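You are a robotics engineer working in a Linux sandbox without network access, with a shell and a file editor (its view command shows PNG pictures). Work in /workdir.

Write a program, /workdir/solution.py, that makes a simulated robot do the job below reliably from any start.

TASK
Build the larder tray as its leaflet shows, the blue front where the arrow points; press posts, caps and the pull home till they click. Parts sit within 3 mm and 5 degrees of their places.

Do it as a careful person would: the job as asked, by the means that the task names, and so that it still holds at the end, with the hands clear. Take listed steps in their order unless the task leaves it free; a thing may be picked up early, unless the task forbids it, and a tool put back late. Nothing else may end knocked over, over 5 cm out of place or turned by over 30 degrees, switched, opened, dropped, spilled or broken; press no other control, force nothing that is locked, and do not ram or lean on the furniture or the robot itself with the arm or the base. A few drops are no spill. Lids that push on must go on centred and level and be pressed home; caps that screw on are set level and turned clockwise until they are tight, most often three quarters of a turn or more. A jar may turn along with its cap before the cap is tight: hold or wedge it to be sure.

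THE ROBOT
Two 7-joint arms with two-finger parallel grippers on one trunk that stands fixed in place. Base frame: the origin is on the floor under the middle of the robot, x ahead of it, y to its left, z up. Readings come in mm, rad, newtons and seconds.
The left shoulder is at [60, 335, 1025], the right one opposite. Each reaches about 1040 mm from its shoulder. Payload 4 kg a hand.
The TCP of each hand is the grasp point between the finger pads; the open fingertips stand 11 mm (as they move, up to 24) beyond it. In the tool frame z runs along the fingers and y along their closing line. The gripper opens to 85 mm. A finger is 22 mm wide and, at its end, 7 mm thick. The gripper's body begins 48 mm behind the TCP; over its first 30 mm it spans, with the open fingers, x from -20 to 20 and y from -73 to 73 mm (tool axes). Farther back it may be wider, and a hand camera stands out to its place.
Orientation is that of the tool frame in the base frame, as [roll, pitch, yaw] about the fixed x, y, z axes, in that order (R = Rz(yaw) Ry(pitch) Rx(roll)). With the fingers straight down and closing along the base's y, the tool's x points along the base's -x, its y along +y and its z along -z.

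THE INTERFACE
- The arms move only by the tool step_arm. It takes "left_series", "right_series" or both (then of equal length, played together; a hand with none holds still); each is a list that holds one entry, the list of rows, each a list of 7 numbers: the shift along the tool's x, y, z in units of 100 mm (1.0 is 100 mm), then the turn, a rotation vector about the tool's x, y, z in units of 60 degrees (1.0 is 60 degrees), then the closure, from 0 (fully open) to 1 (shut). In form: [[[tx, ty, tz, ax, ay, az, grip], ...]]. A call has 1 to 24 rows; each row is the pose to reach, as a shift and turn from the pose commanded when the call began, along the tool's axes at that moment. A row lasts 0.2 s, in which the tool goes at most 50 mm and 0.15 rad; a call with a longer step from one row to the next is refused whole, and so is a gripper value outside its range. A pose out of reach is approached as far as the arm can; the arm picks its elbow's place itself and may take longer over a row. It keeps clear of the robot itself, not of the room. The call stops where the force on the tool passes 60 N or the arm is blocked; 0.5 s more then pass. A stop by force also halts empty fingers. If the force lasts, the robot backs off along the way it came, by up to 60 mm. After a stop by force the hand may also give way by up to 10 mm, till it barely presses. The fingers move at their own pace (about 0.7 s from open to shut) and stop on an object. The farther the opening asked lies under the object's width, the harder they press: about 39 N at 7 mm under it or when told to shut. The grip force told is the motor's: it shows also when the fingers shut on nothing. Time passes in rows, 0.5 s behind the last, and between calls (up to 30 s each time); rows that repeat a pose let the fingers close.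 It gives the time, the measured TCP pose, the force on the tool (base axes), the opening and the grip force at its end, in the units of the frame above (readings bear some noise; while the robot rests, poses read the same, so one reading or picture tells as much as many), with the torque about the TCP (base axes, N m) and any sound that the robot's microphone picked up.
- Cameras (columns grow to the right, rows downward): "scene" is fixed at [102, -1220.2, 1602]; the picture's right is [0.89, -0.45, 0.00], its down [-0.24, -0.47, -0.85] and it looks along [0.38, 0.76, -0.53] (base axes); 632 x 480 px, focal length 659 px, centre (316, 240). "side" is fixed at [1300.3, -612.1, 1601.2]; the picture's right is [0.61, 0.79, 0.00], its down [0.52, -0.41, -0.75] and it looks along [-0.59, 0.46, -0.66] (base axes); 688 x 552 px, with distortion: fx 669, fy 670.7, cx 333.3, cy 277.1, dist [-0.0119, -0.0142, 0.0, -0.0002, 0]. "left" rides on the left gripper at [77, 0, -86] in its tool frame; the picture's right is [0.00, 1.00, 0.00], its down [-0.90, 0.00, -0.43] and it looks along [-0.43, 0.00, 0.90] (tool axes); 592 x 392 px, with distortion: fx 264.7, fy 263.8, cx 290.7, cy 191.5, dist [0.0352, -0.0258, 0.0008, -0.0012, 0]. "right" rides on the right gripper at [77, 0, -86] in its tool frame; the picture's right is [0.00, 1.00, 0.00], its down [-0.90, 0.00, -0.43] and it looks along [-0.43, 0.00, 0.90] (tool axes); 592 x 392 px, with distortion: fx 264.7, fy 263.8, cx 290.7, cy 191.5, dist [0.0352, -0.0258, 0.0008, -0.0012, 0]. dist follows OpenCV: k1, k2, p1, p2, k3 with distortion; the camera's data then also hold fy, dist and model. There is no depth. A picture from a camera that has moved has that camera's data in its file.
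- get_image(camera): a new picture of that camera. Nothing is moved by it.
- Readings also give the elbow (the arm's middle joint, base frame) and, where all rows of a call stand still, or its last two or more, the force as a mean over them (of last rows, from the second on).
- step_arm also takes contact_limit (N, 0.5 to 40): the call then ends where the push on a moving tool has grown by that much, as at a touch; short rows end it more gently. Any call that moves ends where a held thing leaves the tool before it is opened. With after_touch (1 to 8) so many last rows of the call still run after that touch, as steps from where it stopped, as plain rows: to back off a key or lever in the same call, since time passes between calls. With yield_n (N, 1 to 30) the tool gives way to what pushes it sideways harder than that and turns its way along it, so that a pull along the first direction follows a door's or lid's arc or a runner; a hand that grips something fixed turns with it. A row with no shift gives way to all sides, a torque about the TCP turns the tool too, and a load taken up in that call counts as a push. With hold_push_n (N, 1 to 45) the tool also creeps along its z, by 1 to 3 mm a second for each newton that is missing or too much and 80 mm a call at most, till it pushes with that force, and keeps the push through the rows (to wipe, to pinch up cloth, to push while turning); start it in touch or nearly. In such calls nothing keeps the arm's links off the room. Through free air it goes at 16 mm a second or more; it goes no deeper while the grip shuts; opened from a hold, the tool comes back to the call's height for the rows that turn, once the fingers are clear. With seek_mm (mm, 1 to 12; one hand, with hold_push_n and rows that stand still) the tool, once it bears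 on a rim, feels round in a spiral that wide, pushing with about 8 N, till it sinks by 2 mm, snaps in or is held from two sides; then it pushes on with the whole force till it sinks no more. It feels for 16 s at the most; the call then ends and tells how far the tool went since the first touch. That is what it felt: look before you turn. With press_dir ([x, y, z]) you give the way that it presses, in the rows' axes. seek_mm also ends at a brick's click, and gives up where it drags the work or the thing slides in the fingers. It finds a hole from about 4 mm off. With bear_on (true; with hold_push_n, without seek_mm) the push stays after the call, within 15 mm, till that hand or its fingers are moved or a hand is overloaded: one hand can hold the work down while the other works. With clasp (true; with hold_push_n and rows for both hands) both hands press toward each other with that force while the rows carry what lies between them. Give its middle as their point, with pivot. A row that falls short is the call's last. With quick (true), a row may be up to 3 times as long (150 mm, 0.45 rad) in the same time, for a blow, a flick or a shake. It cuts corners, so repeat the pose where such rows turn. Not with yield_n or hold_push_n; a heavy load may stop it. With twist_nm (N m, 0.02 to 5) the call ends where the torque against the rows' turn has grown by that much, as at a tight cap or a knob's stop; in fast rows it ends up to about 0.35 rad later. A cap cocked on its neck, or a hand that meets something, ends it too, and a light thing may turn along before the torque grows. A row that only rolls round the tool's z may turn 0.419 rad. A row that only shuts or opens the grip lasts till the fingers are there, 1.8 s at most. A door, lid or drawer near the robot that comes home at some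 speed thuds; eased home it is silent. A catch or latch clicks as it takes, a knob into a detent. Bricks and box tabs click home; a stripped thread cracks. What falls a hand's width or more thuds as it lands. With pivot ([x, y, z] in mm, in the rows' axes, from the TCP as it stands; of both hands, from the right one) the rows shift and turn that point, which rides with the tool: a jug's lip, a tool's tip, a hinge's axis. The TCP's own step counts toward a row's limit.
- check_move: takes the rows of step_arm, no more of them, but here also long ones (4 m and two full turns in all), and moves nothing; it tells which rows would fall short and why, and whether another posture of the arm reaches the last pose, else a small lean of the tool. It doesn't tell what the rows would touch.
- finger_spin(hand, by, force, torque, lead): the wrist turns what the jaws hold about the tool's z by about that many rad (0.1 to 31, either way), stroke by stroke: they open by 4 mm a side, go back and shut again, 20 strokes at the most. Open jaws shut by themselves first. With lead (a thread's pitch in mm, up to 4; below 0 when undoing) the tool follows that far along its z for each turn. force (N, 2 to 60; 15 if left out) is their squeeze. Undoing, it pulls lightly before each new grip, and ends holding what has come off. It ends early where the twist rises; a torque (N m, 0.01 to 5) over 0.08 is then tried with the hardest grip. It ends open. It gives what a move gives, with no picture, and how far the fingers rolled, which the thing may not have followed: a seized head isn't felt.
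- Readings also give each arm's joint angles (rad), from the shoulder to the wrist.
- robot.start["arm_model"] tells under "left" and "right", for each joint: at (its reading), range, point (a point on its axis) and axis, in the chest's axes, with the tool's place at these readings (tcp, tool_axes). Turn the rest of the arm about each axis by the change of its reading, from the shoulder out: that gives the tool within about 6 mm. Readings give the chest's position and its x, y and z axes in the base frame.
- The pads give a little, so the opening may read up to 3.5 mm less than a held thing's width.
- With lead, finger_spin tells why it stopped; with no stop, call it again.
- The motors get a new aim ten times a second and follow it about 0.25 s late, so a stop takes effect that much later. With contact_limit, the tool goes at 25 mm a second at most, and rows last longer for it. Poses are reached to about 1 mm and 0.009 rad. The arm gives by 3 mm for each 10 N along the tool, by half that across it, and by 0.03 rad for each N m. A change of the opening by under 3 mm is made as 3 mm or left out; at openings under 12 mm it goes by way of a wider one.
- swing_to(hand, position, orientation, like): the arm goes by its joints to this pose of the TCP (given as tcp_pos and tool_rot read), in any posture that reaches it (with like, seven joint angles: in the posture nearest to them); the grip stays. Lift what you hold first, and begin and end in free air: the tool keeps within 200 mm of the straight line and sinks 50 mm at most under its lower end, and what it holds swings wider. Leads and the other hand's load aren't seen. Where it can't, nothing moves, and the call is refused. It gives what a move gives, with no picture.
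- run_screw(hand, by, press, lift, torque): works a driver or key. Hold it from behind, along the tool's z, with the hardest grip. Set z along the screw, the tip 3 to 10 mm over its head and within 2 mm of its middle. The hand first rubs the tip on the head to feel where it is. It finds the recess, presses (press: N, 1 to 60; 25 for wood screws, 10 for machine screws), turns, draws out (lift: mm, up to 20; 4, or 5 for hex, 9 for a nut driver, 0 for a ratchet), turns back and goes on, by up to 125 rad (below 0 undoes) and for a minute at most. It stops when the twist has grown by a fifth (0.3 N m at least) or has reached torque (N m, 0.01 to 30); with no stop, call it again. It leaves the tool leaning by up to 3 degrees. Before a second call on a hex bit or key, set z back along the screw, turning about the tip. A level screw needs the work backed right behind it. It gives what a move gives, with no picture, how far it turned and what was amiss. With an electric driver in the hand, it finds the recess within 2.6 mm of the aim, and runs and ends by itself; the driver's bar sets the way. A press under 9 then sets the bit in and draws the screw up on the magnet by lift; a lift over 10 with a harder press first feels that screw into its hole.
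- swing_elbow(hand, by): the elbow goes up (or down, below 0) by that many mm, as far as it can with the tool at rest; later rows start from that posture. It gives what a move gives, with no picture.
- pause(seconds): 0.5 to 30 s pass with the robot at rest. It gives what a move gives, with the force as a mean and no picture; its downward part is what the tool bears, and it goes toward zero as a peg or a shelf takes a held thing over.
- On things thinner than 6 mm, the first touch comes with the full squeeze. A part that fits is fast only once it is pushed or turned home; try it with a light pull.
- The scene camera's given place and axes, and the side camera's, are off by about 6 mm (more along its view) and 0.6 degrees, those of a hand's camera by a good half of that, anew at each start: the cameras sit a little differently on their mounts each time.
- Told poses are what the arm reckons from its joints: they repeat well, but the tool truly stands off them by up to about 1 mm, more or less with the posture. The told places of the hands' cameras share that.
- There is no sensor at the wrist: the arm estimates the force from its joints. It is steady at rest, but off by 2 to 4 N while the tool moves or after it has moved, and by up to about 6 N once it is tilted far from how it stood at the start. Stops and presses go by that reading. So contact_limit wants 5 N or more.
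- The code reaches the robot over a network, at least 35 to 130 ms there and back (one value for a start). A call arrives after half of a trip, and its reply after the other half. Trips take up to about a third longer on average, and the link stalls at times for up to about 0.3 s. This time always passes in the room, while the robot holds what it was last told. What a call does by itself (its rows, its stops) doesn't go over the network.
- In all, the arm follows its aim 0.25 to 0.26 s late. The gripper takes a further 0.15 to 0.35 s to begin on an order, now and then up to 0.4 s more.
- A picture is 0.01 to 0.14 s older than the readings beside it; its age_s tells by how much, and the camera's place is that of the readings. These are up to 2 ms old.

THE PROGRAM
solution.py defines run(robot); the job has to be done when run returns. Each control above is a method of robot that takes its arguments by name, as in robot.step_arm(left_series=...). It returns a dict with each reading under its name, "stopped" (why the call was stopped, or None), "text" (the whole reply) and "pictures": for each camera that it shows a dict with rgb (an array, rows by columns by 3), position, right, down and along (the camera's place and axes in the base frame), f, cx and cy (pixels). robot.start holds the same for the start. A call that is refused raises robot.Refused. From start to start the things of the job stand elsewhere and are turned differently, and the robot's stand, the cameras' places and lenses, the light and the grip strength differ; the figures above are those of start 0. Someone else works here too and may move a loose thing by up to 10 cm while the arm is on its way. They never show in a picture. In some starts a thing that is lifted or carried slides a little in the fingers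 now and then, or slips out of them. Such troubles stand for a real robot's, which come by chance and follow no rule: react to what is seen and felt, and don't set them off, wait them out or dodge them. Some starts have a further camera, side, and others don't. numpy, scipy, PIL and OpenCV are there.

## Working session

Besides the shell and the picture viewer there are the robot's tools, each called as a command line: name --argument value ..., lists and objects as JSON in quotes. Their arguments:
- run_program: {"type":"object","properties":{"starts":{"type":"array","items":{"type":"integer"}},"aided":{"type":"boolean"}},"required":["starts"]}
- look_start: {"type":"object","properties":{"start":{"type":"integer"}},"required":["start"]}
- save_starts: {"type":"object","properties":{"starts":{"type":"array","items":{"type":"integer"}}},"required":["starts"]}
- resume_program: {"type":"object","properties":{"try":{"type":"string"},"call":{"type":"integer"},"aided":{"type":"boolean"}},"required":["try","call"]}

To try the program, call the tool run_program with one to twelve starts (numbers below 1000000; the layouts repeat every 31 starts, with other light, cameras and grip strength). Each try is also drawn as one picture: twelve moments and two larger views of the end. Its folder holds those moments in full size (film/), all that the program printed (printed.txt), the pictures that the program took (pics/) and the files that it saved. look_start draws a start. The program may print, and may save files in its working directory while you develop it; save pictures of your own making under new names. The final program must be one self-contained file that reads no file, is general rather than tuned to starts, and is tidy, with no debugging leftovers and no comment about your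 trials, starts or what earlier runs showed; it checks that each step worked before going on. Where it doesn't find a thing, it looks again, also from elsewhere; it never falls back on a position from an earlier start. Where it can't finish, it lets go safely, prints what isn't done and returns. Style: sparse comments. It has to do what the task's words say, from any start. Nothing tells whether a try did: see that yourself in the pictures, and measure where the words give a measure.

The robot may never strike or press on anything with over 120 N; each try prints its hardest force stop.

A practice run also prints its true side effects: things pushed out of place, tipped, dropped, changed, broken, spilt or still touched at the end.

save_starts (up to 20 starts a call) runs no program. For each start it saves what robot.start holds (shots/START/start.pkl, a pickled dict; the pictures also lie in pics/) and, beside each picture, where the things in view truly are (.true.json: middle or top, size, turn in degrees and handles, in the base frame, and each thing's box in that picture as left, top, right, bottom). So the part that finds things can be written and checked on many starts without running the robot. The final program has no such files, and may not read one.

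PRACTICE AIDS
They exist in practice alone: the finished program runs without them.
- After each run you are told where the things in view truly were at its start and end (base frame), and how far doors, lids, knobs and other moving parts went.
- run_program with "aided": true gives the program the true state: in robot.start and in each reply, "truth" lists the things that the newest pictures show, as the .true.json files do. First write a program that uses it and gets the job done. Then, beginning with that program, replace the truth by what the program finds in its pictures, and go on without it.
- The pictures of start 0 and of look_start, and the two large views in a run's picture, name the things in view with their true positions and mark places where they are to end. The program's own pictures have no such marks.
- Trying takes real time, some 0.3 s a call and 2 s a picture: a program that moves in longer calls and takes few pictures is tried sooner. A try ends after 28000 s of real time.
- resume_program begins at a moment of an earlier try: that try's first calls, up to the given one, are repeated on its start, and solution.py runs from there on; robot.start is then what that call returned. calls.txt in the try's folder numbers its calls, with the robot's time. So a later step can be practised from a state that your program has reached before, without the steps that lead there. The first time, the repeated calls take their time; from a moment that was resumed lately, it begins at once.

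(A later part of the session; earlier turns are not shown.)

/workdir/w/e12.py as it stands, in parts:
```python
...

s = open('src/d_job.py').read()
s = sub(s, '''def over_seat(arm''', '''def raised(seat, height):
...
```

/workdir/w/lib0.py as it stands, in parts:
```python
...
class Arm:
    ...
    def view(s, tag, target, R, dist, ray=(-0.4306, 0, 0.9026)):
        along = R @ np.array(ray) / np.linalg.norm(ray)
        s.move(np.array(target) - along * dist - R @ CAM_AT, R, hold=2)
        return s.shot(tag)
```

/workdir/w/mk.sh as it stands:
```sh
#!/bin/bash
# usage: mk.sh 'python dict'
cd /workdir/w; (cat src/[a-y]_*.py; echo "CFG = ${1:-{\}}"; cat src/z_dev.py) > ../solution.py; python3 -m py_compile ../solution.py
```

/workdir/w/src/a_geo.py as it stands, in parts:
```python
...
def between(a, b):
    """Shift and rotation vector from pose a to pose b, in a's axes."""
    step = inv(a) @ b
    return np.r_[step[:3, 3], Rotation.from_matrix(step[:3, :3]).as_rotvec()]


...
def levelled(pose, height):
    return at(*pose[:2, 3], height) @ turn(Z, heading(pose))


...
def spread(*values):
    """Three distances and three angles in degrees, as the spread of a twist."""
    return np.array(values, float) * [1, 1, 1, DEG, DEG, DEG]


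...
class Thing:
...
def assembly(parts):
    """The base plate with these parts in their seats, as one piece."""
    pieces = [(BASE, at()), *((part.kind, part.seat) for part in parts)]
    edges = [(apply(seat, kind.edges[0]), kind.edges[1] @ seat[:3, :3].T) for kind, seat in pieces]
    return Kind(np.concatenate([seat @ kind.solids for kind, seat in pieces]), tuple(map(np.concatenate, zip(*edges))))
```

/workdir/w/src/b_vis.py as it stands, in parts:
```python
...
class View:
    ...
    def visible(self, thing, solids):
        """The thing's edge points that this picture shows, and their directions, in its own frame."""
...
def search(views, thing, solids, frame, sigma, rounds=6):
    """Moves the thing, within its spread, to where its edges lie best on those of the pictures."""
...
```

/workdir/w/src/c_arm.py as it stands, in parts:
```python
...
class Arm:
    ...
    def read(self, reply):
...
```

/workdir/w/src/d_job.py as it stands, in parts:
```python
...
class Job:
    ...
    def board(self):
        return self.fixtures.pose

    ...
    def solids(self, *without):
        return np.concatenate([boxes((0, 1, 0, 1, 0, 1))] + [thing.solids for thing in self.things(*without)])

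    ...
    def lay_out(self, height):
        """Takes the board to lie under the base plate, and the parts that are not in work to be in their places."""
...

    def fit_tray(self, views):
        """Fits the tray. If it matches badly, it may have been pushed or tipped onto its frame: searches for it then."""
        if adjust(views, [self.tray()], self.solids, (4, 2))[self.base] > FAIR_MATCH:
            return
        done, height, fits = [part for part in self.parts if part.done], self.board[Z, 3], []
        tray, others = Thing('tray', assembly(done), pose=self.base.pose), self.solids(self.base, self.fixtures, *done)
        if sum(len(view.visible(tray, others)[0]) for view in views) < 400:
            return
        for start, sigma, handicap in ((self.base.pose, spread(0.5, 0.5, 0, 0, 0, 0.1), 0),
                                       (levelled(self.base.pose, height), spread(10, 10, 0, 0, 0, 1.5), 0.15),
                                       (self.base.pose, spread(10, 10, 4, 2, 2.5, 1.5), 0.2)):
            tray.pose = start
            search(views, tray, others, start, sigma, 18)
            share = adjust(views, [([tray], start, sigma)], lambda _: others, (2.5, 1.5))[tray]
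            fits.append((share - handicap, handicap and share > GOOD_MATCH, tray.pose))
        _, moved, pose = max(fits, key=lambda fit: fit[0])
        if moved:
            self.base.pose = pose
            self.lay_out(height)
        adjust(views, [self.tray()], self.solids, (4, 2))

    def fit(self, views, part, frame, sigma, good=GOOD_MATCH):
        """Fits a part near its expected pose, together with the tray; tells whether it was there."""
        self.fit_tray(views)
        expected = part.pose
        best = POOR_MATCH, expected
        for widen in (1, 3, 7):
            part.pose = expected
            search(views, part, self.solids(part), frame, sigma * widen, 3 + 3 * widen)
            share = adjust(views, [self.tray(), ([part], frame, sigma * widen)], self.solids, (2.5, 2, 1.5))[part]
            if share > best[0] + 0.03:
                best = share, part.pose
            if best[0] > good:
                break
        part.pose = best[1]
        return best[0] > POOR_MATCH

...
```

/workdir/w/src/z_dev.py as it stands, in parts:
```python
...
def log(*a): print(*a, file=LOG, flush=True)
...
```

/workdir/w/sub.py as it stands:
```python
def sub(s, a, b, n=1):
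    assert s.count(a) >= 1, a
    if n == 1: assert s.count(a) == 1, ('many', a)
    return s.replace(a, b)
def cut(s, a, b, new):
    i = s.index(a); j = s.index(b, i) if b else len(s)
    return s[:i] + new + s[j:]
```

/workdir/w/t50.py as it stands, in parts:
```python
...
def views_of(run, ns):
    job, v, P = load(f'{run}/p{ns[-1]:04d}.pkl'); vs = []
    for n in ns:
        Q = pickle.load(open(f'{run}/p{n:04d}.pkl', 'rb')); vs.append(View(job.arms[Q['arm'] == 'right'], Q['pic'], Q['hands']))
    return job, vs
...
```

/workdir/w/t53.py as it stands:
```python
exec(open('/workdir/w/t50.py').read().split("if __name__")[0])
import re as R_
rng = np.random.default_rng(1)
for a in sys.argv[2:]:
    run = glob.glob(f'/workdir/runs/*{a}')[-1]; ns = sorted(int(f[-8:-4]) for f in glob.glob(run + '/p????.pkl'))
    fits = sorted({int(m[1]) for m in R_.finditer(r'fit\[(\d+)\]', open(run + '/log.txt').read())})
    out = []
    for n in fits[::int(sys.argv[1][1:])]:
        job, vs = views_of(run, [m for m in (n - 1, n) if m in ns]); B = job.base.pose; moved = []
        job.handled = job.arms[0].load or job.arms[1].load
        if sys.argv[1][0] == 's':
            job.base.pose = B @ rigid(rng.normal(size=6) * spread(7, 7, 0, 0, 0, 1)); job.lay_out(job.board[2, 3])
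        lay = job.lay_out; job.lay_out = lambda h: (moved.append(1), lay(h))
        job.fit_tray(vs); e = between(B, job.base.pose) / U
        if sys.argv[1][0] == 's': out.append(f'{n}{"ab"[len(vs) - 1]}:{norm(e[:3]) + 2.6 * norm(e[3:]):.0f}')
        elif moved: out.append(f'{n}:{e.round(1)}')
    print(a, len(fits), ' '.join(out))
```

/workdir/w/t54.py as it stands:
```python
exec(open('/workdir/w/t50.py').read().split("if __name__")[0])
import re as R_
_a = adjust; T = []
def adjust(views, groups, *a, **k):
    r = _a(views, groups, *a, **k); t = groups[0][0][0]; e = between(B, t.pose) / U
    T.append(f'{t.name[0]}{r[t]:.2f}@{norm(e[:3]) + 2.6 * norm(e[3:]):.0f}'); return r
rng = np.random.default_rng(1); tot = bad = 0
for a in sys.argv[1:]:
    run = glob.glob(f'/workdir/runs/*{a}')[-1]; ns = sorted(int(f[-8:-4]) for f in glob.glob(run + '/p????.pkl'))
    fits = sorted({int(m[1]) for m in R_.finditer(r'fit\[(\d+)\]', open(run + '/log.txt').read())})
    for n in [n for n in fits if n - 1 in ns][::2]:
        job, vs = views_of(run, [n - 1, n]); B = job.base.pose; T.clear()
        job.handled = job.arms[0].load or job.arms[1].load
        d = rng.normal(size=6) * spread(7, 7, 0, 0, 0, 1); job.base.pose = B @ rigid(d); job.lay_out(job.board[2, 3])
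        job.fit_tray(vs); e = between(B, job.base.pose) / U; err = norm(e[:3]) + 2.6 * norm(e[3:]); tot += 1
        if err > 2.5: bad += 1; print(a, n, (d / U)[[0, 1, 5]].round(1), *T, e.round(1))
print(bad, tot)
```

```bash
cd /workdir/w; cat > e13.py <<'EOF'
from sub import *
s = open('src/d_job.py').read()
s = cut(s, '    def fit_tray(self, views):', '    def fit(self, views', '''    def fit_tray(self, views):
        """Fits the tray. If it matches badly, it may have been pushed or tipped onto its frame: searches for it then."""
        if adjust(views, [self.tray()], self.solids, (4, 2))[self.base] > 0.8:
            return
        done, height, last = [part for part in self.parts if part.done], self.board[Z, 3], self.base.pose
        tray, others = Thing('tray', assembly(done), pose=last), self.solids(self.base, self.fixtures, *done)
        if sum(len(view.visible(tray, others)[0]) for view in views) < 150:
            return
        bar = max(0.55, 0.15 + adjust(views, [([tray], last, spread(0.3, 0.3, 0, 0, 0, 0.1))], lambda _: others, (2, 1.5))[tray])
        for start, sigma in ((levelled(last, height), spread(10, 10, 0, 0, 0, 1.5)), (last, spread(10, 10, 4, 2, 2.5, 1.5))):
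            tray.pose = start
            search(views, tray, others, start, sigma, 18)
            share = adjust(views, [([tray], start, sigma)], lambda _: others, (2.5, 1.5))[tray]
            if share > bar:
                self.base.pose, bar = tray.pose, share + 0.12
                self.lay_out(height)
        adjust(views, [self.tray()], self.solids, (4, 2))

''')
open('src/d_job.py', 'w').write(s)
EOF
python3 e13.py; export OMP_NUM_THREADS=1; (python3 t54.py 2006; python3 t53.py n1 2006 2004 035_start2002) > o1.txt & (python3 t54.py 2008; python3 t53.py n1 2008 036_start2003 2001; python3 t53.py n4 2009 2007) > o2.txt; wait; cat o1.txt o2.txt | cut -c1-900
```

```text
2006 147 [2.4 5.8 0.4] b0.53@6 t0.79@5 t0.92@4 t0.91@4 b0.53@6 [-0.   5.9 -0.  -0.  -0.  -0. ]
2006 330 [ 4.2  6.2 -0.5] b0.10@9 t0.30@8 t0.57@1 t0.73@3 b0.65@3 [ 0.3 -0.   2.   0.  -0.2  0. ]
2006 490 [12.3 -0.8  0.9] b0.12@15 t0.34@15 t0.70@3 t0.74@4 b0.83@3 [-0.2  2.5  0.   0.   0.   0.2]
2006 553 [-8.8  4.1  0.5] b0.12@11 t0.49@11 t0.84@4 t0.86@4 b0.93@3 [-1.   2.9 -0.   0.   0.   0. ]
2006 660 [-4.4  1.6  0.2] b0.26@5 t0.35@5 t0.63@3 t0.86@3 b0.89@3 [ 2.1 -0.3  1.2 -0.1 -0.1 -0.3]
2006 850 [-3.1 -1.4  0.8] b0.36@6 t0.48@6 t0.79@3 t0.85@3 b0.46@3 [ 1.3  0.6 -0.   0.   0.   0.6]
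6 38
2006 96 541:[-1.5  2.5  4.9  2.8  0.3  0.2] 831:[ 2.1  2.6 -3.1 -0.5 -0.1  0.3]
2004 95 
035_start2002 97 
0 37
2008 92 618:[-0.2 -0.6 -0.   0.   0.   0.3]
036_start2003 89 688:[ 0.9  1.4 -7.2 -0.7  0.9  0.4]
2001 86 
2009 63 481:[ 2.4  0.   4.4 -0.2 -2.2  0.1] 547:[ 0.9  2.2  3.6 -0.  -2.1  1. ] 705:[ 2.2 -1.8  4.7 -0.2 -2.2 -1.1] 742:[ 2.8 -0.1  4.5 -0.2 -2.3  0.1] 783:[ 1.3 -0.2  4.6 -0.2 -2.2  0.3]
2007 85 385:[-0.4 -4.3  0.  -0.   0.   1.9] 411:[-4.2  2.9  4.7  1.5  0.1  1.4] 425:[-2.2  3.4  4.6  1.5  0.   0.9] 440:[-3.5  5.6  5.   1.6  0.   1.3] 456:[-4.1  3.8  4.8  1.6 -0.   1.5] 507:[ 2.1  2.  -2.8  2.2  1.5  2.7] 586:[-4.2  5.5  4.3  1.6  0.1  1.7] 604:[-3.9  5.2  4.3  1.5  0.1  1.8] 617:[-4.5  5.6  1.5  1.9  0.7  2. ] 633:[-6.4  5.   2.3  2.2  0.3  1.3] 651:[-33.    9.9   4.1   1.6   0.   -2.8]
```

```bash
cd /workdir/w; python3 - <<'EOF'
from sub import *
s = open('src/d_job.py').read()
s = sub(s, "(4, 2))[self.base] > 0.8:\n", "(4, 2))[self.base] > 0.8 or len(views) < 2:\n")
s = sub(s, "for view in views) < 150:", "for view in views) < 300:")
open('src/d_job.py', 'w').write(s)
EOF
cat > t55.py <<'EOF'
exec(open('/workdir/w/t50.py').read().split("if __name__")[0])
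import re as R_
for run in sorted(glob.glob('/workdir/runs/03[1-6]_*'))[int(sys.argv[1])::2]:
    if '035_start2003' in run: continue
    ns = sorted(int(f[-8:-4]) for f in glob.glob(run + '/p????.pkl')); L = open(run + '/log.txt').read(); out = []
    sets = [[m for m in ns if m <= int(x[1])][-6:] for x in R_.finditer(r'settle\[(\d+)\]', L)]
    sets += [[int(x[1]) - 1, int(x[1])] for x in R_.finditer(r'fit\[(\d+)\][^\n]*/0\.[0-7]', L) if int(x[1]) - 1 in ns]
    for s in sets:
        try: job, vs = views_of(run, s)
        except Exception as e: continue
        B = job.base.pose; moved = []; lay = job.lay_out; job.lay_out = lambda h: (moved.append(1), lay(h))
        job.fit_tray(vs)
        if moved: out.append(f'{s[-1]}/{len(s)}:{(between(B, job.base.pose) / U).round(1)}')
    print(run[-14:], len(sets), *out)
EOF
export OMP_NUM_THREADS=1; python3 t55.py 0 > o1.txt & python3 t55.py 1 > o2.txt; wait; cat o1.txt o2.txt | cut -c1-600; python3 t53.py n2 2007 | cut -c1-1500
```

```text
uns/031_start2 7
uns/033_start1 34
/035_start2001 22
/036_start2004 15
uns/032_start1 7
uns/034_start0 11
/035_start2002 22
/036_start2003 14
2007 85 401:[-4.3  4.7  4.6  1.5  0.1  1.5] 411:[-4.2  2.9  4.7  1.5  0.1  1.4] 419:[-2.6  2.7  4.7  1.5  0.   1.1] 425:[-2.2  3.4  4.6  1.5  0.   0.9] 432:[-4.2  6.5  4.7  1.5  0.   1.4] 440:[-3.5  5.6  5.   1.6  0.   1.3] 448:[-3.9  4.1  5.   1.6  0.   1.5] 456:[-4.1  3.8  4.8  1.6 -0.   1.5] 464:[-4.7  5.7  4.8  1.6 -0.   1.4] 580:[-4.5  4.7  4.3  1.6  0.1  1.6] 586:[-4.2  5.5  4.3  1.6  0.1  1.7] 596:[-6.6  5.5  3.9  2.2 -0.1  1.1] 604:[-3.9  5.2  4.3  1.5  0.1  1.8] 610:[-3.9  4.8  4.4  1.6  0.1  1.9] 617:[-4.5  5.6  1.5  1.9  0.7  2. ] 625:[-3.7  4.9  4.2  1.6  0.1  1.9] 633:[-6.4  5.   2.3  2.2  0.3  1.3] 642:[-31.3   2.5   4.2   1.6   0.1  -2.8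] 651:[-33.    9.9   4.1   1.6   0.   -2.8]
```

```bash
cd /workdir; cp -r w/src w/src_v9; w/mk.sh '{"state":"/workdir/runs/037_start2009/s0490.pkl","recover":1,"halt":5}'
```

```text
(no output)
```

resume_program --try "037_start2009" --call 490 --aided true

```text
start 2009: the program ran to its end; ended at 1475 s after 415 calls; force stops 0; side effects: none; picture: runs/038_start2009/film.png
truly, at the start (base frame, mm): side pane middle [695.0, 490.0, 785.0], turned 0.0 degrees; gallery rail middle [695.0, 335.0, 770.0], turned 0.0 degrees; side pane middle [695.0, 440.0, 785.0], turned 0.0 degrees; gallery rail middle [695.0, 287.0, 770.0], turned 0.0 degrees; front panel middle [763.0, -348.0, 803.0], turned -90.0 degrees; back panel middle [763.0, -296.0, 803.0], turned -90.0 degrees; long divider middle [695.0, 388.0, 781.0], turned 0.0 degrees; cross divider middle [763.0, -244.0, 781.0], turned -90.0 degrees; cross divider middle [763.0, -192.0, 781.0], turned -90.0 degrees; corner post middle [625.0, -171.0, 811.0], turned -90.0 degrees; post cap middle [565.0, -6.0, 758.0], turned -62.0 degrees; corner post middle [625.0, -227.0, 811.0], turned -90.0 degrees; post cap middle [558.0, -123.0, 758.0], turned 60.0 degrees; corner post middle [625.0, -283.0, 811.0], turned -90.0 degrees; post cap middle [538.0, -264.0, 758.0], turned 73.0 degrees; corner post middle [625.0, -339.0, 811.0], turned -90.0 degrees
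truly, at the end (base frame, mm): side pane middle [625.0, 70.0, 798.0], turned -91.0 degrees; gallery rail middle [803.0, 68.0, 862.0], turned -91.0 degrees; side pane middle [804.0, 68.0, 805.0], turned 89.0 degrees; gallery rail middle [623.0, 71.0, 855.0], turned -91.0 degrees; front panel middle [716.0, 219.0, 819.0], turned -91.0 degrees; back panel middle [712.0, -81.0, 820.0], turned -91.0 degrees; long divider middle [715.0, 69.0, 793.0], turned -91.0 degrees; cross divider middle [715.0, 119.0, 792.0], turned -91.0 degrees; cross divider middle [714.0, 19.0, 793.0], turned -91.0 degrees; corner post middle [806.0, 218.0, 821.0], turned -1.0 degrees; post cap middle [800.0, -82.0, 879.0], turned -90.0 degrees; corner post middle [802.0, -82.0, 822.0], turned -1.0 degrees; post cap middle [624.0, 221.0, 871.0], turned 89.0 degrees; corner post middle [626.0, 220.0, 814.0], turned -91.0 degrees; post cap middle [804.0, 218.0, 878.0], turned 89.0 degrees; corner post middle [622.0, -80.0, 815.0], turned -90.0 degrees
Setback: resumed after a setback
  tray moved[511] [ 1.53 -1.02  4.34 -0.18 -2.14 -0.99]
  settle[511] side pane 1 0.92 shares [0.52 0.78 0.92 0.92 0.92 0.92] odds 0.83 at [91. -0. 28.] up [-0.01 -0.05  1.  ] gap -1.6 moved 4 true[-0.39  0.26  1.7 ] yaw 89.0 tilt 178
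  fit[567] t=963 back panel q=0.89/0.96 moved[ 5.97 -1.48 -0.4  -0.33 -0.37  0.48] seat[  5.79  -1.58 109.27  -0.35  -0.52   0.68] true[-0.77  0.31  1.11] yaw -91.0 tilt 3
  fit[606] t=1014 front panel q=0.76/0.89 moved[ 6.81 -0.45 -0.5  -0.23 -0.29  0.57] seat[  8.53  -1.08 108.65  -0.14  -0.48   0.35] true[-1.51  0.72  0.49] yaw -91.0 tilt 2
  fit[644] t=1071 rail 1 q=0.92/0.74 moved[-5.35  0.22 -0.41 -0.14 -0.2  -0.34] seat[-4.79 -0.75 29.68  5.9  -0.18 -0.68] true[-0.7  -0.58  0.05] yaw -92.0 tilt 8
  fit[879] t=1435 pull q=0.75/0.69 moved[-0.22 -0.06  0.14  0.09  3.04  0.3 ] seat[-0.96 -0.33 27.95  0.01  3.19  0.39] 
The tray is built.
end 905 779
```

```bash
cd /workdir; w/mk.sh '{"halt":6}'
```

```text
(no output)
```

run_program --starts '[2038,2040,2010,2011]'

```text
start 2038: the program ran to its end; ended at 1142 s after 768 calls; force stops 0; side effects: none; picture: runs/039_start2038/film.png
truly, at the start (base frame, mm): side pane middle [695.0, 440.0, 785.0], turned 0.0 degrees; gallery rail middle [695.0, 285.0, 770.0], turned 0.0 degrees; side pane middle [695.0, 390.0, 785.0], turned 0.0 degrees; gallery rail middle [695.0, 237.0, 770.0], turned 0.0 degrees; front panel middle [763.0, -398.0, 803.0], turned -90.0 degrees; back panel middle [763.0, -346.0, 803.0], turned -90.0 degrees; long divider middle [695.0, 338.0, 781.0], turned 0.0 degrees; cross divider middle [763.0, -294.0, 781.0], turned -90.0 degrees; cross divider middle [763.0, -242.0, 781.0], turned -90.0 degrees; corner post middle [625.0, -221.0, 811.0], turned -90.0 degrees; post cap middle [561.0, -146.0, 758.0], turned -28.0 degrees; corner post middle [625.0, -277.0, 811.0], turned -90.0 degrees; post cap middle [547.0, -289.0, 758.0], turned -141.0 degrees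; corner post middle [625.0, -333.0, 811.0], turned -90.0 degrees; post cap middle [560.0, -336.0, 758.0], turned -90.0 degrees; corner post middle [625.0, -389.0, 811.0], turned -90.0 degrees
truly, at the end (base frame, mm): side pane middle [624.0, 19.0, 797.0], turned -90.0 degrees; gallery rail middle [805.0, 21.0, 854.0], turned -90.0 degrees; side pane middle [805.0, 20.0, 797.0], turned -90.0 degrees; gallery rail middle [625.0, 19.0, 854.0], turned -90.0 degrees; front panel middle [714.0, 170.0, 815.0], turned -90.0 degrees; back panel middle [715.0, -129.0, 815.0], turned -90.0 degrees; long divider middle [715.0, 20.0, 788.0], turned -90.0 degrees; cross divider middle [715.0, 70.0, 788.0], turned -90.0 degrees; cross divider middle [715.0, -30.0, 788.0], turned -90.0 degrees; corner post middle [805.0, 170.0, 814.0], turned 1.0 degrees; post cap middle [805.0, 170.0, 870.0], turned 0.0 degrees; corner post middle [805.0, -130.0, 814.0], turned 179.0 degrees; post cap middle [625.0, -130.0, 870.0], turned -179.0 degrees; corner post middle [625.0, 170.0, 814.0], turned -90.0 degrees; post cap middle [625.0, 170.0, 870.0], turned -90.0 degrees; corner post middle [625.0, -130.0, 814.0], turned -90.0 degrees
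  fit[107] t=177 post 1 q=0.74/0.98 moved[ 0.05 -3.91 -4.25 -3.01  0.15 -0.25] seat[ 0.11 -4.06  5.98 -3.19 -0.16 -0.08] 
The tray is built.
end 768 1201

start 2040: the program ran to its end; ended at 1275 s after 836 calls; force stops 0; side effects: none; picture: runs/039_start2040/film.png
truly, at the start (base frame, mm): side pane middle [695.0, 490.0, 785.0], turned 0.0 degrees; gallery rail middle [695.0, 335.0, 770.0], turned 0.0 degrees; side pane middle [695.0, 440.0, 785.0], turned 0.0 degrees; gallery rail middle [695.0, 287.0, 770.0], turned 0.0 degrees; front panel middle [763.0, -348.0, 803.0], turned -90.0 degrees; back panel middle [763.0, -296.0, 803.0], turned -90.0 degrees; long divider middle [695.0, 388.0, 781.0], turned 0.0 degrees; cross divider middle [763.0, -244.0, 781.0], turned -90.0 degrees; cross divider middle [763.0, -192.0, 781.0], turned -90.0 degrees; corner post middle [625.0, -171.0, 811.0], turned -90.0 degrees; post cap middle [565.0, -6.0, 758.0], turned -62.0 degrees; corner post middle [625.0, -227.0, 811.0], turned -90.0 degrees; post cap middle [558.0, -123.0, 758.0], turned 60.0 degrees; corner post middle [625.0, -283.0, 811.0], turned -90.0 degrees; post cap middle [538.0, -264.0, 758.0], turned 73.0 degrees; corner post middle [625.0, -339.0, 811.0], turned -90.0 degrees
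truly, at the end (base frame, mm): side pane middle [624.0, 68.0, 797.0], turned -90.0 degrees; gallery rail middle [805.0, 70.0, 854.0], turned -90.0 degrees; side pane middle [805.0, 70.0, 797.0], turned -90.0 degrees; gallery rail middle [625.0, 69.0, 854.0], turned -90.0 degrees; front panel middle [714.0, 220.0, 815.0], turned -90.0 degrees; back panel middle [715.0, -80.0, 815.0], turned -90.0 degrees; long divider middle [714.0, 70.0, 788.0], turned -90.0 degrees; cross divider middle [714.0, 120.0, 788.0], turned -90.0 degrees; cross divider middle [714.0, 20.0, 788.0], turned -90.0 degrees; corner post middle [804.0, 220.0, 814.0], turned 0.0 degrees; post cap middle [805.0, -80.0, 870.0], turned -90.0 degrees; corner post middle [805.0, -80.0, 814.0], turned 0.0 degrees; post cap middle [624.0, 220.0, 870.0], turned 87.0 degrees; corner post middle [624.0, 220.0, 814.0], turned -90.0 degrees; post cap middle [804.0, 220.0, 870.0], turned 90.0 degrees; corner post middle [625.0, -80.0, 814.0], turned -89.0 degrees
  fit[226] t=340 post 4 q=0.58/0.96 moved[ 1.7  -0.72  1.28  0.15  0.03 -0.07] seat[ 0.96 -0.95 24.23  0.01  0.15  0.14] 
  fit[268] t=404 long divider q=0.84/0.92 moved[ -0.13   0.6  -14.06  -0.04  -0.12  -0.06] seat[-0.6   0.57  4.73  0.04 -0.23  0.02] 
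  fit[422] t=616 side pane 2 q=0.94/0.91 moved[ -1.55   3.43 -18.92   3.01  -0.47   0.38] seat[-1.59  3.55 90.87  3.04 -0.64  0.1 ] 
  fit[552] t=820 rail 1 q=0.82/0.58 moved[0.88 1.3  0.48 3.74 0.36 0.32] seat[0.95 1.31 0.48 3.74 0.36 0.25] 
  fit[725] t=1082 cap 4 q=0.81/0.85 moved[-0.54 -2.21 -2.65 -3.79  0.24  0.02] seat[-0.28 -2.09 18.61 -3.99  0.17 -0.14] 
  fit[728] t=1086 cap 4 q=0.75/0.78 moved[-0.05  0.41 -0.62  3.84  0.02  0.1 ] seat[-0.13 -0.67 20.75  3.86 -0.33 -0.02] 
  fit[736] t=1095 cap 4 q=0.49/0.84 moved[ 0.49 -0.07 -1.25 -0.32 -0.08  0.03] seat[ 0.35 -0.02  0.68 -0.26  0.04  0.09] 
   [766] stopped in row 4 (right hand): the held thing left the tool; the commanded pose is now the measured one
Setback: pull slipped out of the fingers
  settle[786] pull 0.82 shares [0.73 0.55 0.81 0.49 0.57 0.56 0.49 0.38 0.37 0.39 0.38 0.34 0.46 0.82 0.69 0.7  0.5  0.58 0.42 0.38 0.41 0.43 0.39 0.38 0.43 0.6 ] odds 0.69 at [  45. -206.    2.] up [-0.04  0.02  1.  ] gap -0.2 moved 3 
  fit[811] t=1236 pull q=0.74/0.44 moved[-0.57 -0.1   0.75 -0.28  3.85  0.06] seat[-0.88  0.23 28.9  -0.22  3.6   0.05] 
The tray is built.
end 836 1388

start 2010: the program ran to its end; ended at 1286 s after 882 calls; force stops 0; side effects: none; picture: runs/039_start2010/film.png
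truly, at the start (base frame, mm): side pane middle [695.0, 390.0, 785.0], turned 0.0 degrees; gallery rail middle [695.0, 235.0, 770.0], turned 0.0 degrees; side pane middle [695.0, 340.0, 785.0], turned 0.0 degrees; gallery rail middle [695.0, 187.0, 770.0], turned 0.0 degrees; front panel middle [763.0, -448.0, 803.0], turned -90.0 degrees; back panel middle [763.0, -396.0, 803.0], turned -90.0 degrees; long divider middle [695.0, 288.0, 781.0], turned 0.0 degrees; cross divider middle [763.0, -344.0, 781.0], turned -90.0 degrees; cross divider middle [763.0, -292.0, 781.0], turned -90.0 degrees; corner post middle [625.0, -271.0, 811.0], turned -90.0 degrees; post cap middle [563.0, -142.0, 758.0], turned -128.0 degrees; corner post middle [625.0, -327.0, 811.0], turned -90.0 degrees; post cap middle [519.0, -308.0, 752.0], turned 91.0 degrees; corner post middle [625.0, -383.0, 811.0], turned -90.0 degrees; post cap middle [532.0, -385.0, 758.0], turned 40.0 degrees; corner post middle [625.0, -439.0, 811.0], turned -90.0 degrees
truly, at the end (base frame, mm): side pane middle [625.0, -30.0, 797.0], turned -90.0 degrees; gallery rail middle [805.0, -29.0, 854.0], turned 90.0 degrees; side pane middle [805.0, -31.0, 797.0], turned -90.0 degrees; gallery rail middle [625.0, -31.0, 854.0], turned -90.0 degrees; front panel middle [715.0, 121.0, 815.0], turned -90.0 degrees; back panel middle [716.0, -179.0, 815.0], turned -90.0 degrees; long divider middle [715.0, -30.0, 788.0], turned -90.0 degrees; cross divider middle [714.0, 20.0, 788.0], turned -90.0 degrees; cross divider middle [714.0, -80.0, 788.0], turned -90.0 degrees; corner post middle [805.0, 120.0, 814.0], turned 0.0 degrees; post cap middle [805.0, -180.0, 870.0], turned 180.0 degrees; corner post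 middle [805.0, -180.0, 814.0], turned -180.0 degrees; post cap middle [625.0, -180.0, 870.0], turned 0.0 degrees; corner post middle [625.0, 120.0, 814.0], turned -89.0 degrees; post cap middle [625.0, 120.0, 870.0], turned 0.0 degrees; corner post middle [625.0, -180.0, 814.0], turned -90.0 degrees
  fit[485] t=669 front panel q=0.48/0.82 moved[-0.58 -0.3  -0.03  0.   -0.   -0.02]  
  fit[542] t=744 rail 1 q=0.83/0.67 moved[ 0.63 -0.63  0.42 -4.29  0.22 -0.26] seat[ 0.86 -0.68  0.42 -4.29  0.22 -0.22] 
   [590] heard: thud | stopped in row 4 (left hand): the held thing left the tool; the commanded pose is now the measured one
Setback: cap 1 slipped out of the fingers
  settle[610] cap 1 0.85 shares [0.85 0.84 0.85 0.85] odds 0.81 at [-55. 185. -10.] up [-0.01 -0.01 -1.  ] gap -0.0 moved 0 
  fit[709] t=999 cap 3 q=0.79/0.87 moved[ 0.28  0.3  -0.23 -4.18 -0.16  0.11] seat[-0.06 -0.45 21.3  -4.   -0.24 -0.11] 
  rescue cap 4: left cost 47/36 w 26/35 roll -9 dir [-0.06 -0.3  -0.95] patch [ 5. -0. -4.] strain [-55.  61.  51.] drag [ 0. -0.  0.] (40s)
  fit[753] t=1098 cap 4 q=0.72/0.62 moved[-0.76 -0.13 -0.66 -5.74 -2.93 -1.63]  
  handed[760] to right w 27 cost 3 goal True
  fit[805] t=1180 cap 4 q=0.81/0.86 moved[ 1.24  0.21  0.47  0.12 -3.86  0.13] seat[-0.46  0.33 21.22  0.02 -3.97 -0.2 ] 
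  fit[854] t=1246 pull q=0.88/0.59 moved[-0.56  0.14  1.73 -0.2   3.91 -0.21] seat[-0.12  0.95 29.55 -0.28  3.8  -0.04] 
The tray is built.
end 882 1425

start 2011: the program ran to its end; ended at 1260 s after 864 calls; force stops 0; side effects: none; picture: runs/039_start2011/film.png
truly, at the start (base frame, mm): side pane middle [695.0, 290.0, 785.0], turned 0.0 degrees; gallery rail middle [695.0, 135.0, 770.0], turned 0.0 degrees; side pane middle [695.0, 240.0, 785.0], turned 0.0 degrees; gallery rail middle [695.0, 87.0, 770.0], turned 0.0 degrees; front panel middle [763.0, -548.0, 803.0], turned -90.0 degrees; back panel middle [763.0, -496.0, 803.0], turned -90.0 degrees; long divider middle [695.0, 188.0, 781.0], turned 0.0 degrees; cross divider middle [763.0, -444.0, 781.0], turned -90.0 degrees; cross divider middle [763.0, -392.0, 781.0], turned -90.0 degrees; corner post middle [625.0, -371.0, 811.0], turned -90.0 degrees; post cap middle [565.0, -185.0, 758.0], turned 81.0 degrees; corner post middle [625.0, -427.0, 811.0], turned -90.0 degrees; post cap middle [725.0, -585.0, 754.0], turned 109.0 degrees; corner post middle [625.0, -483.0, 811.0], turned -90.0 degrees; post cap middle [555.0, -274.0, 758.0], turned 127.0 degrees; corner post middle [625.0, -539.0, 811.0], turned -90.0 degrees
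truly, at the end (base frame, mm): side pane middle [625.0, -130.0, 797.0], turned -90.0 degrees; gallery rail middle [805.0, -129.0, 854.0], turned 90.0 degrees; side pane middle [806.0, -129.0, 797.0], turned 90.0 degrees; gallery rail middle [625.0, -129.0, 854.0], turned -90.0 degrees; front panel middle [715.0, 21.0, 815.0], turned -90.0 degrees; back panel middle [716.0, -279.0, 815.0], turned -90.0 degrees; long divider middle [715.0, -129.0, 788.0], turned -90.0 degrees; cross divider middle [715.0, -79.0, 788.0], turned -90.0 degrees; cross divider middle [715.0, -179.0, 788.0], turned -90.0 degrees; corner post middle [805.0, 21.0, 814.0], turned 0.0 degrees; post cap middle [805.0, 21.0, 870.0], turned 89.0 degrees; corner post middle [805.0, -279.0, 814.0], turned 1.0 degrees; post cap middle [625.0, 21.0, 870.0], turned -179.0 degrees; corner post middle [625.0, 21.0, 814.0], turned 0.0 degrees; corner post middle [625.0, -279.0, 814.0], turned -89.0 degrees; post cap middle [625.0, -279.0, 870.0], turned -88.0 degrees
  cap[74-77] spot [  67. -456.  -12.] q [0.9] None
  cap[80-80] spot [200. -42. -12.] q [0.9] None
  cap[83-83] spot [199. -66. -12.] q [0.9] None
  cap[95-97] spot [202.  -7. -12.] q [0.9] None
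  fit[399] t=574 cross divider 2 q=0.82/0.91 moved[-3.2  -1.81 -4.67 -2.18  4.11  0.3 ] seat[-4.11 -2.38 58.87 -2.09  3.93  0.32] 
  fit[551] t=796 front panel q=0.79/0.86 moved[ 1.18 -1.82 -4.51 -0.69 -0.58  0.68] seat[ -1.06  -2.25 105.96  -0.6   -0.35   0.62] 
  fit[654] t=949 cap 1 q=0.57/0.79 moved[ 0.01  0.37 -0.03  0.01 -0.   -0.08]  
  fit[789] t=1147 cap 4 q=0.74/0.85 moved[-0.95  0.37 -0.81  3.2   2.41 -0.15] seat[ 0.58 -0.44 20.16  3.28  2.33 -0.03] 
  fit[800] t=1155 cap 4 q=0.74/0.82 moved[-0.89 -0.13 -0.4   1.61  5.16 -0.48] seat[-0.59  0.26  3.09  1.95  4.67 -0.69] 
  tray moved[839] [ 0.87  1.45 -0.   -0.   -0.    0.14]
  fit[839] t=1218 pull q=0.79/0.69 moved[1.72 0.37 0.01 0.49 3.01 0.09] seat[-0.3  -0.34 27.77  0.3   3.02 -0.01] 
The tray is built.
end 864 1440
```

```bash
cd /workdir; ls runs | tail -5; grep -E "cap\[|plan cap|rescue|== (cap|post 1)" runs/039_start2011/log.txt | cut -c1-170 | head -50; python3 -c "
import cv2,numpy as np
a=[cv2.imread(f) for f in ('runs/039_start2010/v0485_frontpanel.jpg','runs/039_start2011/v0654_cap1.jpg','runs/039_start2040/v0736_cap4.jpg')]
cv2.imwrite('/workdir/w/o.jpg',cv2.resize(np.vstack([np.hstack(a[:2]),a[2]]),None,fx=.6,fy=.6,interpolation=cv2.INTER_AREA))"
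```

```text
038_start2009
039_start2010
039_start2011
039_start2038
039_start2040
  cap[44-53] spot [-160. -142.  -12.] q [0.94] [-159.96 -144.82   -9.78] up [ 0.01 -0.    1.  ] 
  cap[53-62] spot [-150.  -52.  -12.] q [0.95] [-149.73  -55.67   -9.88] up [ 0.01 -0.01  1.  ] 
  cap[68-74] spot [   9. -456.  -12.] q [0.9] [   8.98 -455.59  -13.61] up [ 0.02 -0.47  0.88] 
  cap[74-77] spot [  67. -456.  -12.] q [0.9] None
  cap[80-80] spot [200. -42. -12.] q [0.9] None
  cap[83-83] spot [199. -66. -12.] q [0.9] None
  cap[95-97] spot [202.  -7. -12.] q [0.9] None
  plan cap 1: right cost 10/0 w 27/36 roll 0 dir [ 0.26  0.21 -0.94] patch [0. 0. 2.] strain [-12.  18.  36.] drag None (0s)
  plan cap 2: left cost 8/0 w 27/36 roll 0 dir [ 0.33 -0.04 -0.94] patch [0. 0. 2.] strain [-44.  47.  36.] drag None (0s)
  plan cap 3: right cost 12/0 w 27/36 roll 0 dir [ 0.07  0.16 -0.98] patch [0. 0. 2.] strain [-75.  79.  57.] drag None (0s)
== post 1 call 97 t=142.1 real=96 robot=77
== cap 1 call 627 t=905.9 real=1066 robot=947
  cap[638-647] spot [  67. -457.  -12.] q [0.87] [  67.75 -455.57  -14.16] up [ 0.01 -0.51  0.86] 
  plan cap 1: left cost 11/1 w 27/36 roll 0 dir [ 0.2  -0.27 -0.94] patch [ 4. -0.  2.] strain [-47.  47.   1.] drag None (0s)
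  plan cap 2: left cost 9/1 w 27/36 roll 0 dir [ 0.33 -0.04 -0.94] patch [-4.  0.  2.] strain [-44.  47.  36.] drag None (0s)
  plan cap 3: right cost 14/4 w 27/36 roll 0 dir [ 0.12 -0.01 -0.99] patch [ 4. -0.  2.] strain [-62.  62.  55.] drag None (0s)
  plan cap 4: right cost 30/23 w 27/38 roll -8 dir [ 0.49  0.34 -0.8 ] patch [0. 0. 3.] strain [-38.  55.   7.] drag None (0s)
  plan cap 1: left cost 9/1 w 27/36 roll 0 dir [ 0.33 -0.04 -0.94] patch [-4.  0.  2.] strain [-44.  47.  36.] drag None (0s)
== cap 2 call 691 t=994.0 real=1149 robot=1021
  plan cap 2: right cost 10/0 w 27/36 roll 0 dir [ 0.26  0.21 -0.94] patch [0. 0. 2.] strain [-12.  18.  36.] drag None (0s)
  plan cap 3: right cost 11/0 w 27/36 roll 0 dir [ 0.07  0.16 -0.98] patch [0. 0. 2.] strain [-75.  79.  57.] drag None (0s)
  plan cap 4: right cost 30/23 w 27/38 roll -8 dir [ 0.49  0.34 -0.8 ] patch [0. 0. 3.] strain [-38.  55.   7.] drag None (0s)
  plan cap 2: right cost 10/0 w 27/36 roll 0 dir [ 0.26  0.21 -0.94] patch [0. 0. 2.] strain [-12.  18.  36.] drag None (0s)
== cap 3 call 730 t=1048.7 real=1211 robot=1079
  plan cap 3: right cost 11/0 w 27/36 roll 0 dir [ 0.07  0.16 -0.98] patch [0. 0. 2.] strain [-75.  79.  57.] drag None (0s)
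  plan cap 4: right cost 30/23 w 27/38 roll -8 dir [ 0.49  0.34 -0.8 ] patch [0. 0. 3.] strain [-38.  55.   7.] drag None (0s)
  plan cap 3: right cost 11/0 w 27/36 roll 0 dir [ 0.07  0.16 -0.98] patch [0. 0. 2.] strain [-75.  79.  57.] drag None (0s)
== cap 4 call 770 t=1107.9 real=1279 robot=1141
  plan cap 4: right cost 30/23 w 27/38 roll -8 dir [ 0.49  0.34 -0.8 ] patch [0. 0. 3.] strain [-38.  55.   7.] drag None (0s)
  plan cap 4: right cost 30/23 w 27/38 roll -8 dir [ 0.49  0.34 -0.8 ] patch [0. 0. 3.] strain [-38.  55.   7.] drag None (0s)
```

View /workdir/w/o.jpg

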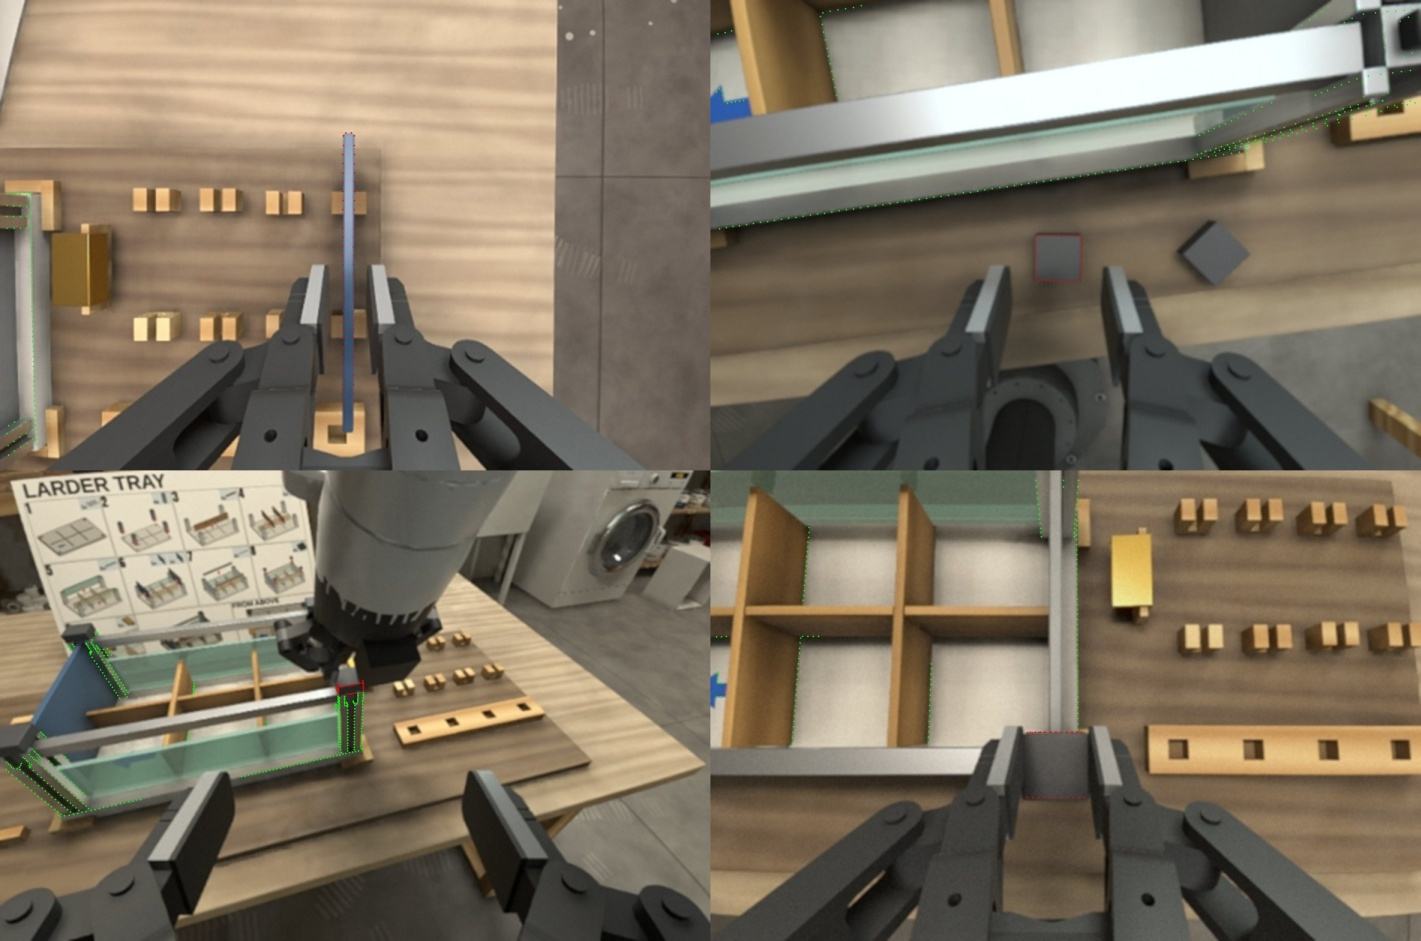

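```bash
cd /workdir; ls w/src; wc w/src/*.py; cat w/mk.sh; cat w/src/[a-y]_*.py > /tmp/final.py; python -m py_compile /tmp/final.py && echo ok; grep -n "print(\|pickle\|open(\|DEV\|imwrite" /tmp/final.py
```

```text
a_geo.py
b_vis.py
c_arm.py
d_job.py
z_dev.py
   310   2001  13299 w/src/a_geo.py
   396   2959  23226 w/src/b_vis.py
   207   1203   9823 w/src/c_arm.py
   976   6150  52001 w/src/d_job.py
   174   1273  10358 w/src/z_dev.py
  2063  13586 108707 total
#!/bin/bash
# usage: mk.sh 'python dict'
cd /workdir/w; (cat src/[a-y]_*.py; echo "CFG = ${1:-{\}}"; cat src/z_dev.py) > ../solution.py; python3 -m py_compile ../solution.py
ok
1865:                print(f'Setback: {setback}')
1887:            print(f'Stopped: {error}')
1889:    print(f'Not done: {", ".join(missing)}' if missing else 'The tray is built.')
```

```bash
cd /workdir; cat w/src/[a-y]_*.py > solution.py; python -m py_compile solution.py && echo ok; sed -n 1,40p solution.py; tail -75 solution.py
```

```text
ok
"""Builds the larder tray with two arms, guided by the hand cameras.

Lengths are mm, poses are 4x4 matrices. The kit's frame lies in the middle of the base plate's top,
with y along the arrow. A box is the affine image of the cube [-1, 1]^3.
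"""
import copy
import functools
import itertools
import math
import re
from dataclasses import dataclass, replace

import cv2
import numpy as np
from scipy.spatial.transform import Rotation

inv, norm = np.linalg.inv, np.linalg.norm
DEG = math.pi / 180
X, Y, Z = 0, 1, 2
SIGNS = (1, -1)
CUBE = np.array(list(itertools.product(SIGNS, repeat=3)), float)
CUBE_EDGES = np.array([(a, b) for a, b in itertools.combinations(CUBE, 2) if abs(a - b).sum() == 2])


class Setback(Exception):
    """A step did not go as planned."""


# ---------------------------------------------------------------- geometry

def at(x=0.0, y=0.0, z=0.0):
    pose = np.eye(4)
    pose[:3, 3] = x, y, z
    return pose


def turn(axis, degrees):
    pose, i, j = np.eye(4), (axis + 1) % 3, (axis + 2) % 3
    pose[i, i] = pose[j, j] = math.cos(degrees * DEG)
    pose[j, i] = math.sin(degrees * DEG)
            if not plans:
                raise Setback(f'{part.name} was not found')
            if any(plans.values()):
                cap = min(filter(plans.get, plans), key=lambda cap: plans[cap].cost)
                part.pose, cap.pose = cap.pose, part.pose
                return
            self.regrip(max(plans, key=lambda cap: cap.pose[Z, Z]))
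        raise Setback(f'{part.name} cannot be brought to its post')

    def mount(self, part):
        self.handled = part
        if not self.fast(part) and not self.seated(part):
            if part.kind is CAP:
                self.choose_cap(part)
            self.bring(*self.pick(part, self.seats(part)), self.seats(part), part.kind.gates)
            part.seat = inv(self.base.pose) @ part.pose
            if not self.fast(part):
                self.check(part)
        if part.kind.button:
            if not self.fast(part):
                self.press(part)
            part.pose = self.base.pose @ part.seat
        part.done = True

    def recover(self):
        """Frees the hands and finds out where the part is now."""
        for arm in self.arms:
            if self.fast(arm.load):
                arm.let_go()
            elif gap(arm.body(arm.pose), self.solids(arm.load)) < 15:
                arm.move(arm.drawn_in(shifted(arm.aim, upward(arm.aim), 30)), speed=10, contact_limit=15)
        for arm in self.arms:
            if arm.load and arm.load.home is not None and not self.returning:
                self.returning = True
                self.put_back(arm)
            elif arm.load:
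                self.set_down(arm)
        self.returning = False
        if self.handled and not self.fast(self.handled):
            self.find_again(self.handled)

    def persist(self, step, tries=12):
        """Tries a step till it works, and puts things in order after each setback."""
        self.handled, self.tried, self.robot.clicked = None, [], False
        for attempt in range(tries):
            try:
                if attempt:
                    self.recover()
                return step()
            except Setback as setback:
                print(f'Setback: {setback}')
        raise Setback('too many setbacks in one step')

    def build(self):
        self.calibrate()
        self.persist(self.sort_panels)
        self.persist(self.clear_caps)
        for part in self.parts:
            self.persist(functools.partial(self.mount, part))

    def withdraw(self, arm):
        if arm.load:
            self.set_down(arm)
        self.park(arm)


def run(robot):
    job = Job(robot)
    for step in (job.build, *(functools.partial(job.withdraw, arm) for arm in job.arms)):
        try:
            step()
        except Exception as error:
            print(f'Stopped: {error}')
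    missing = [part.name for part in job.parts if not part.done]
    print(f'Not done: {", ".join(missing)}' if missing else 'The tray is built.')
```

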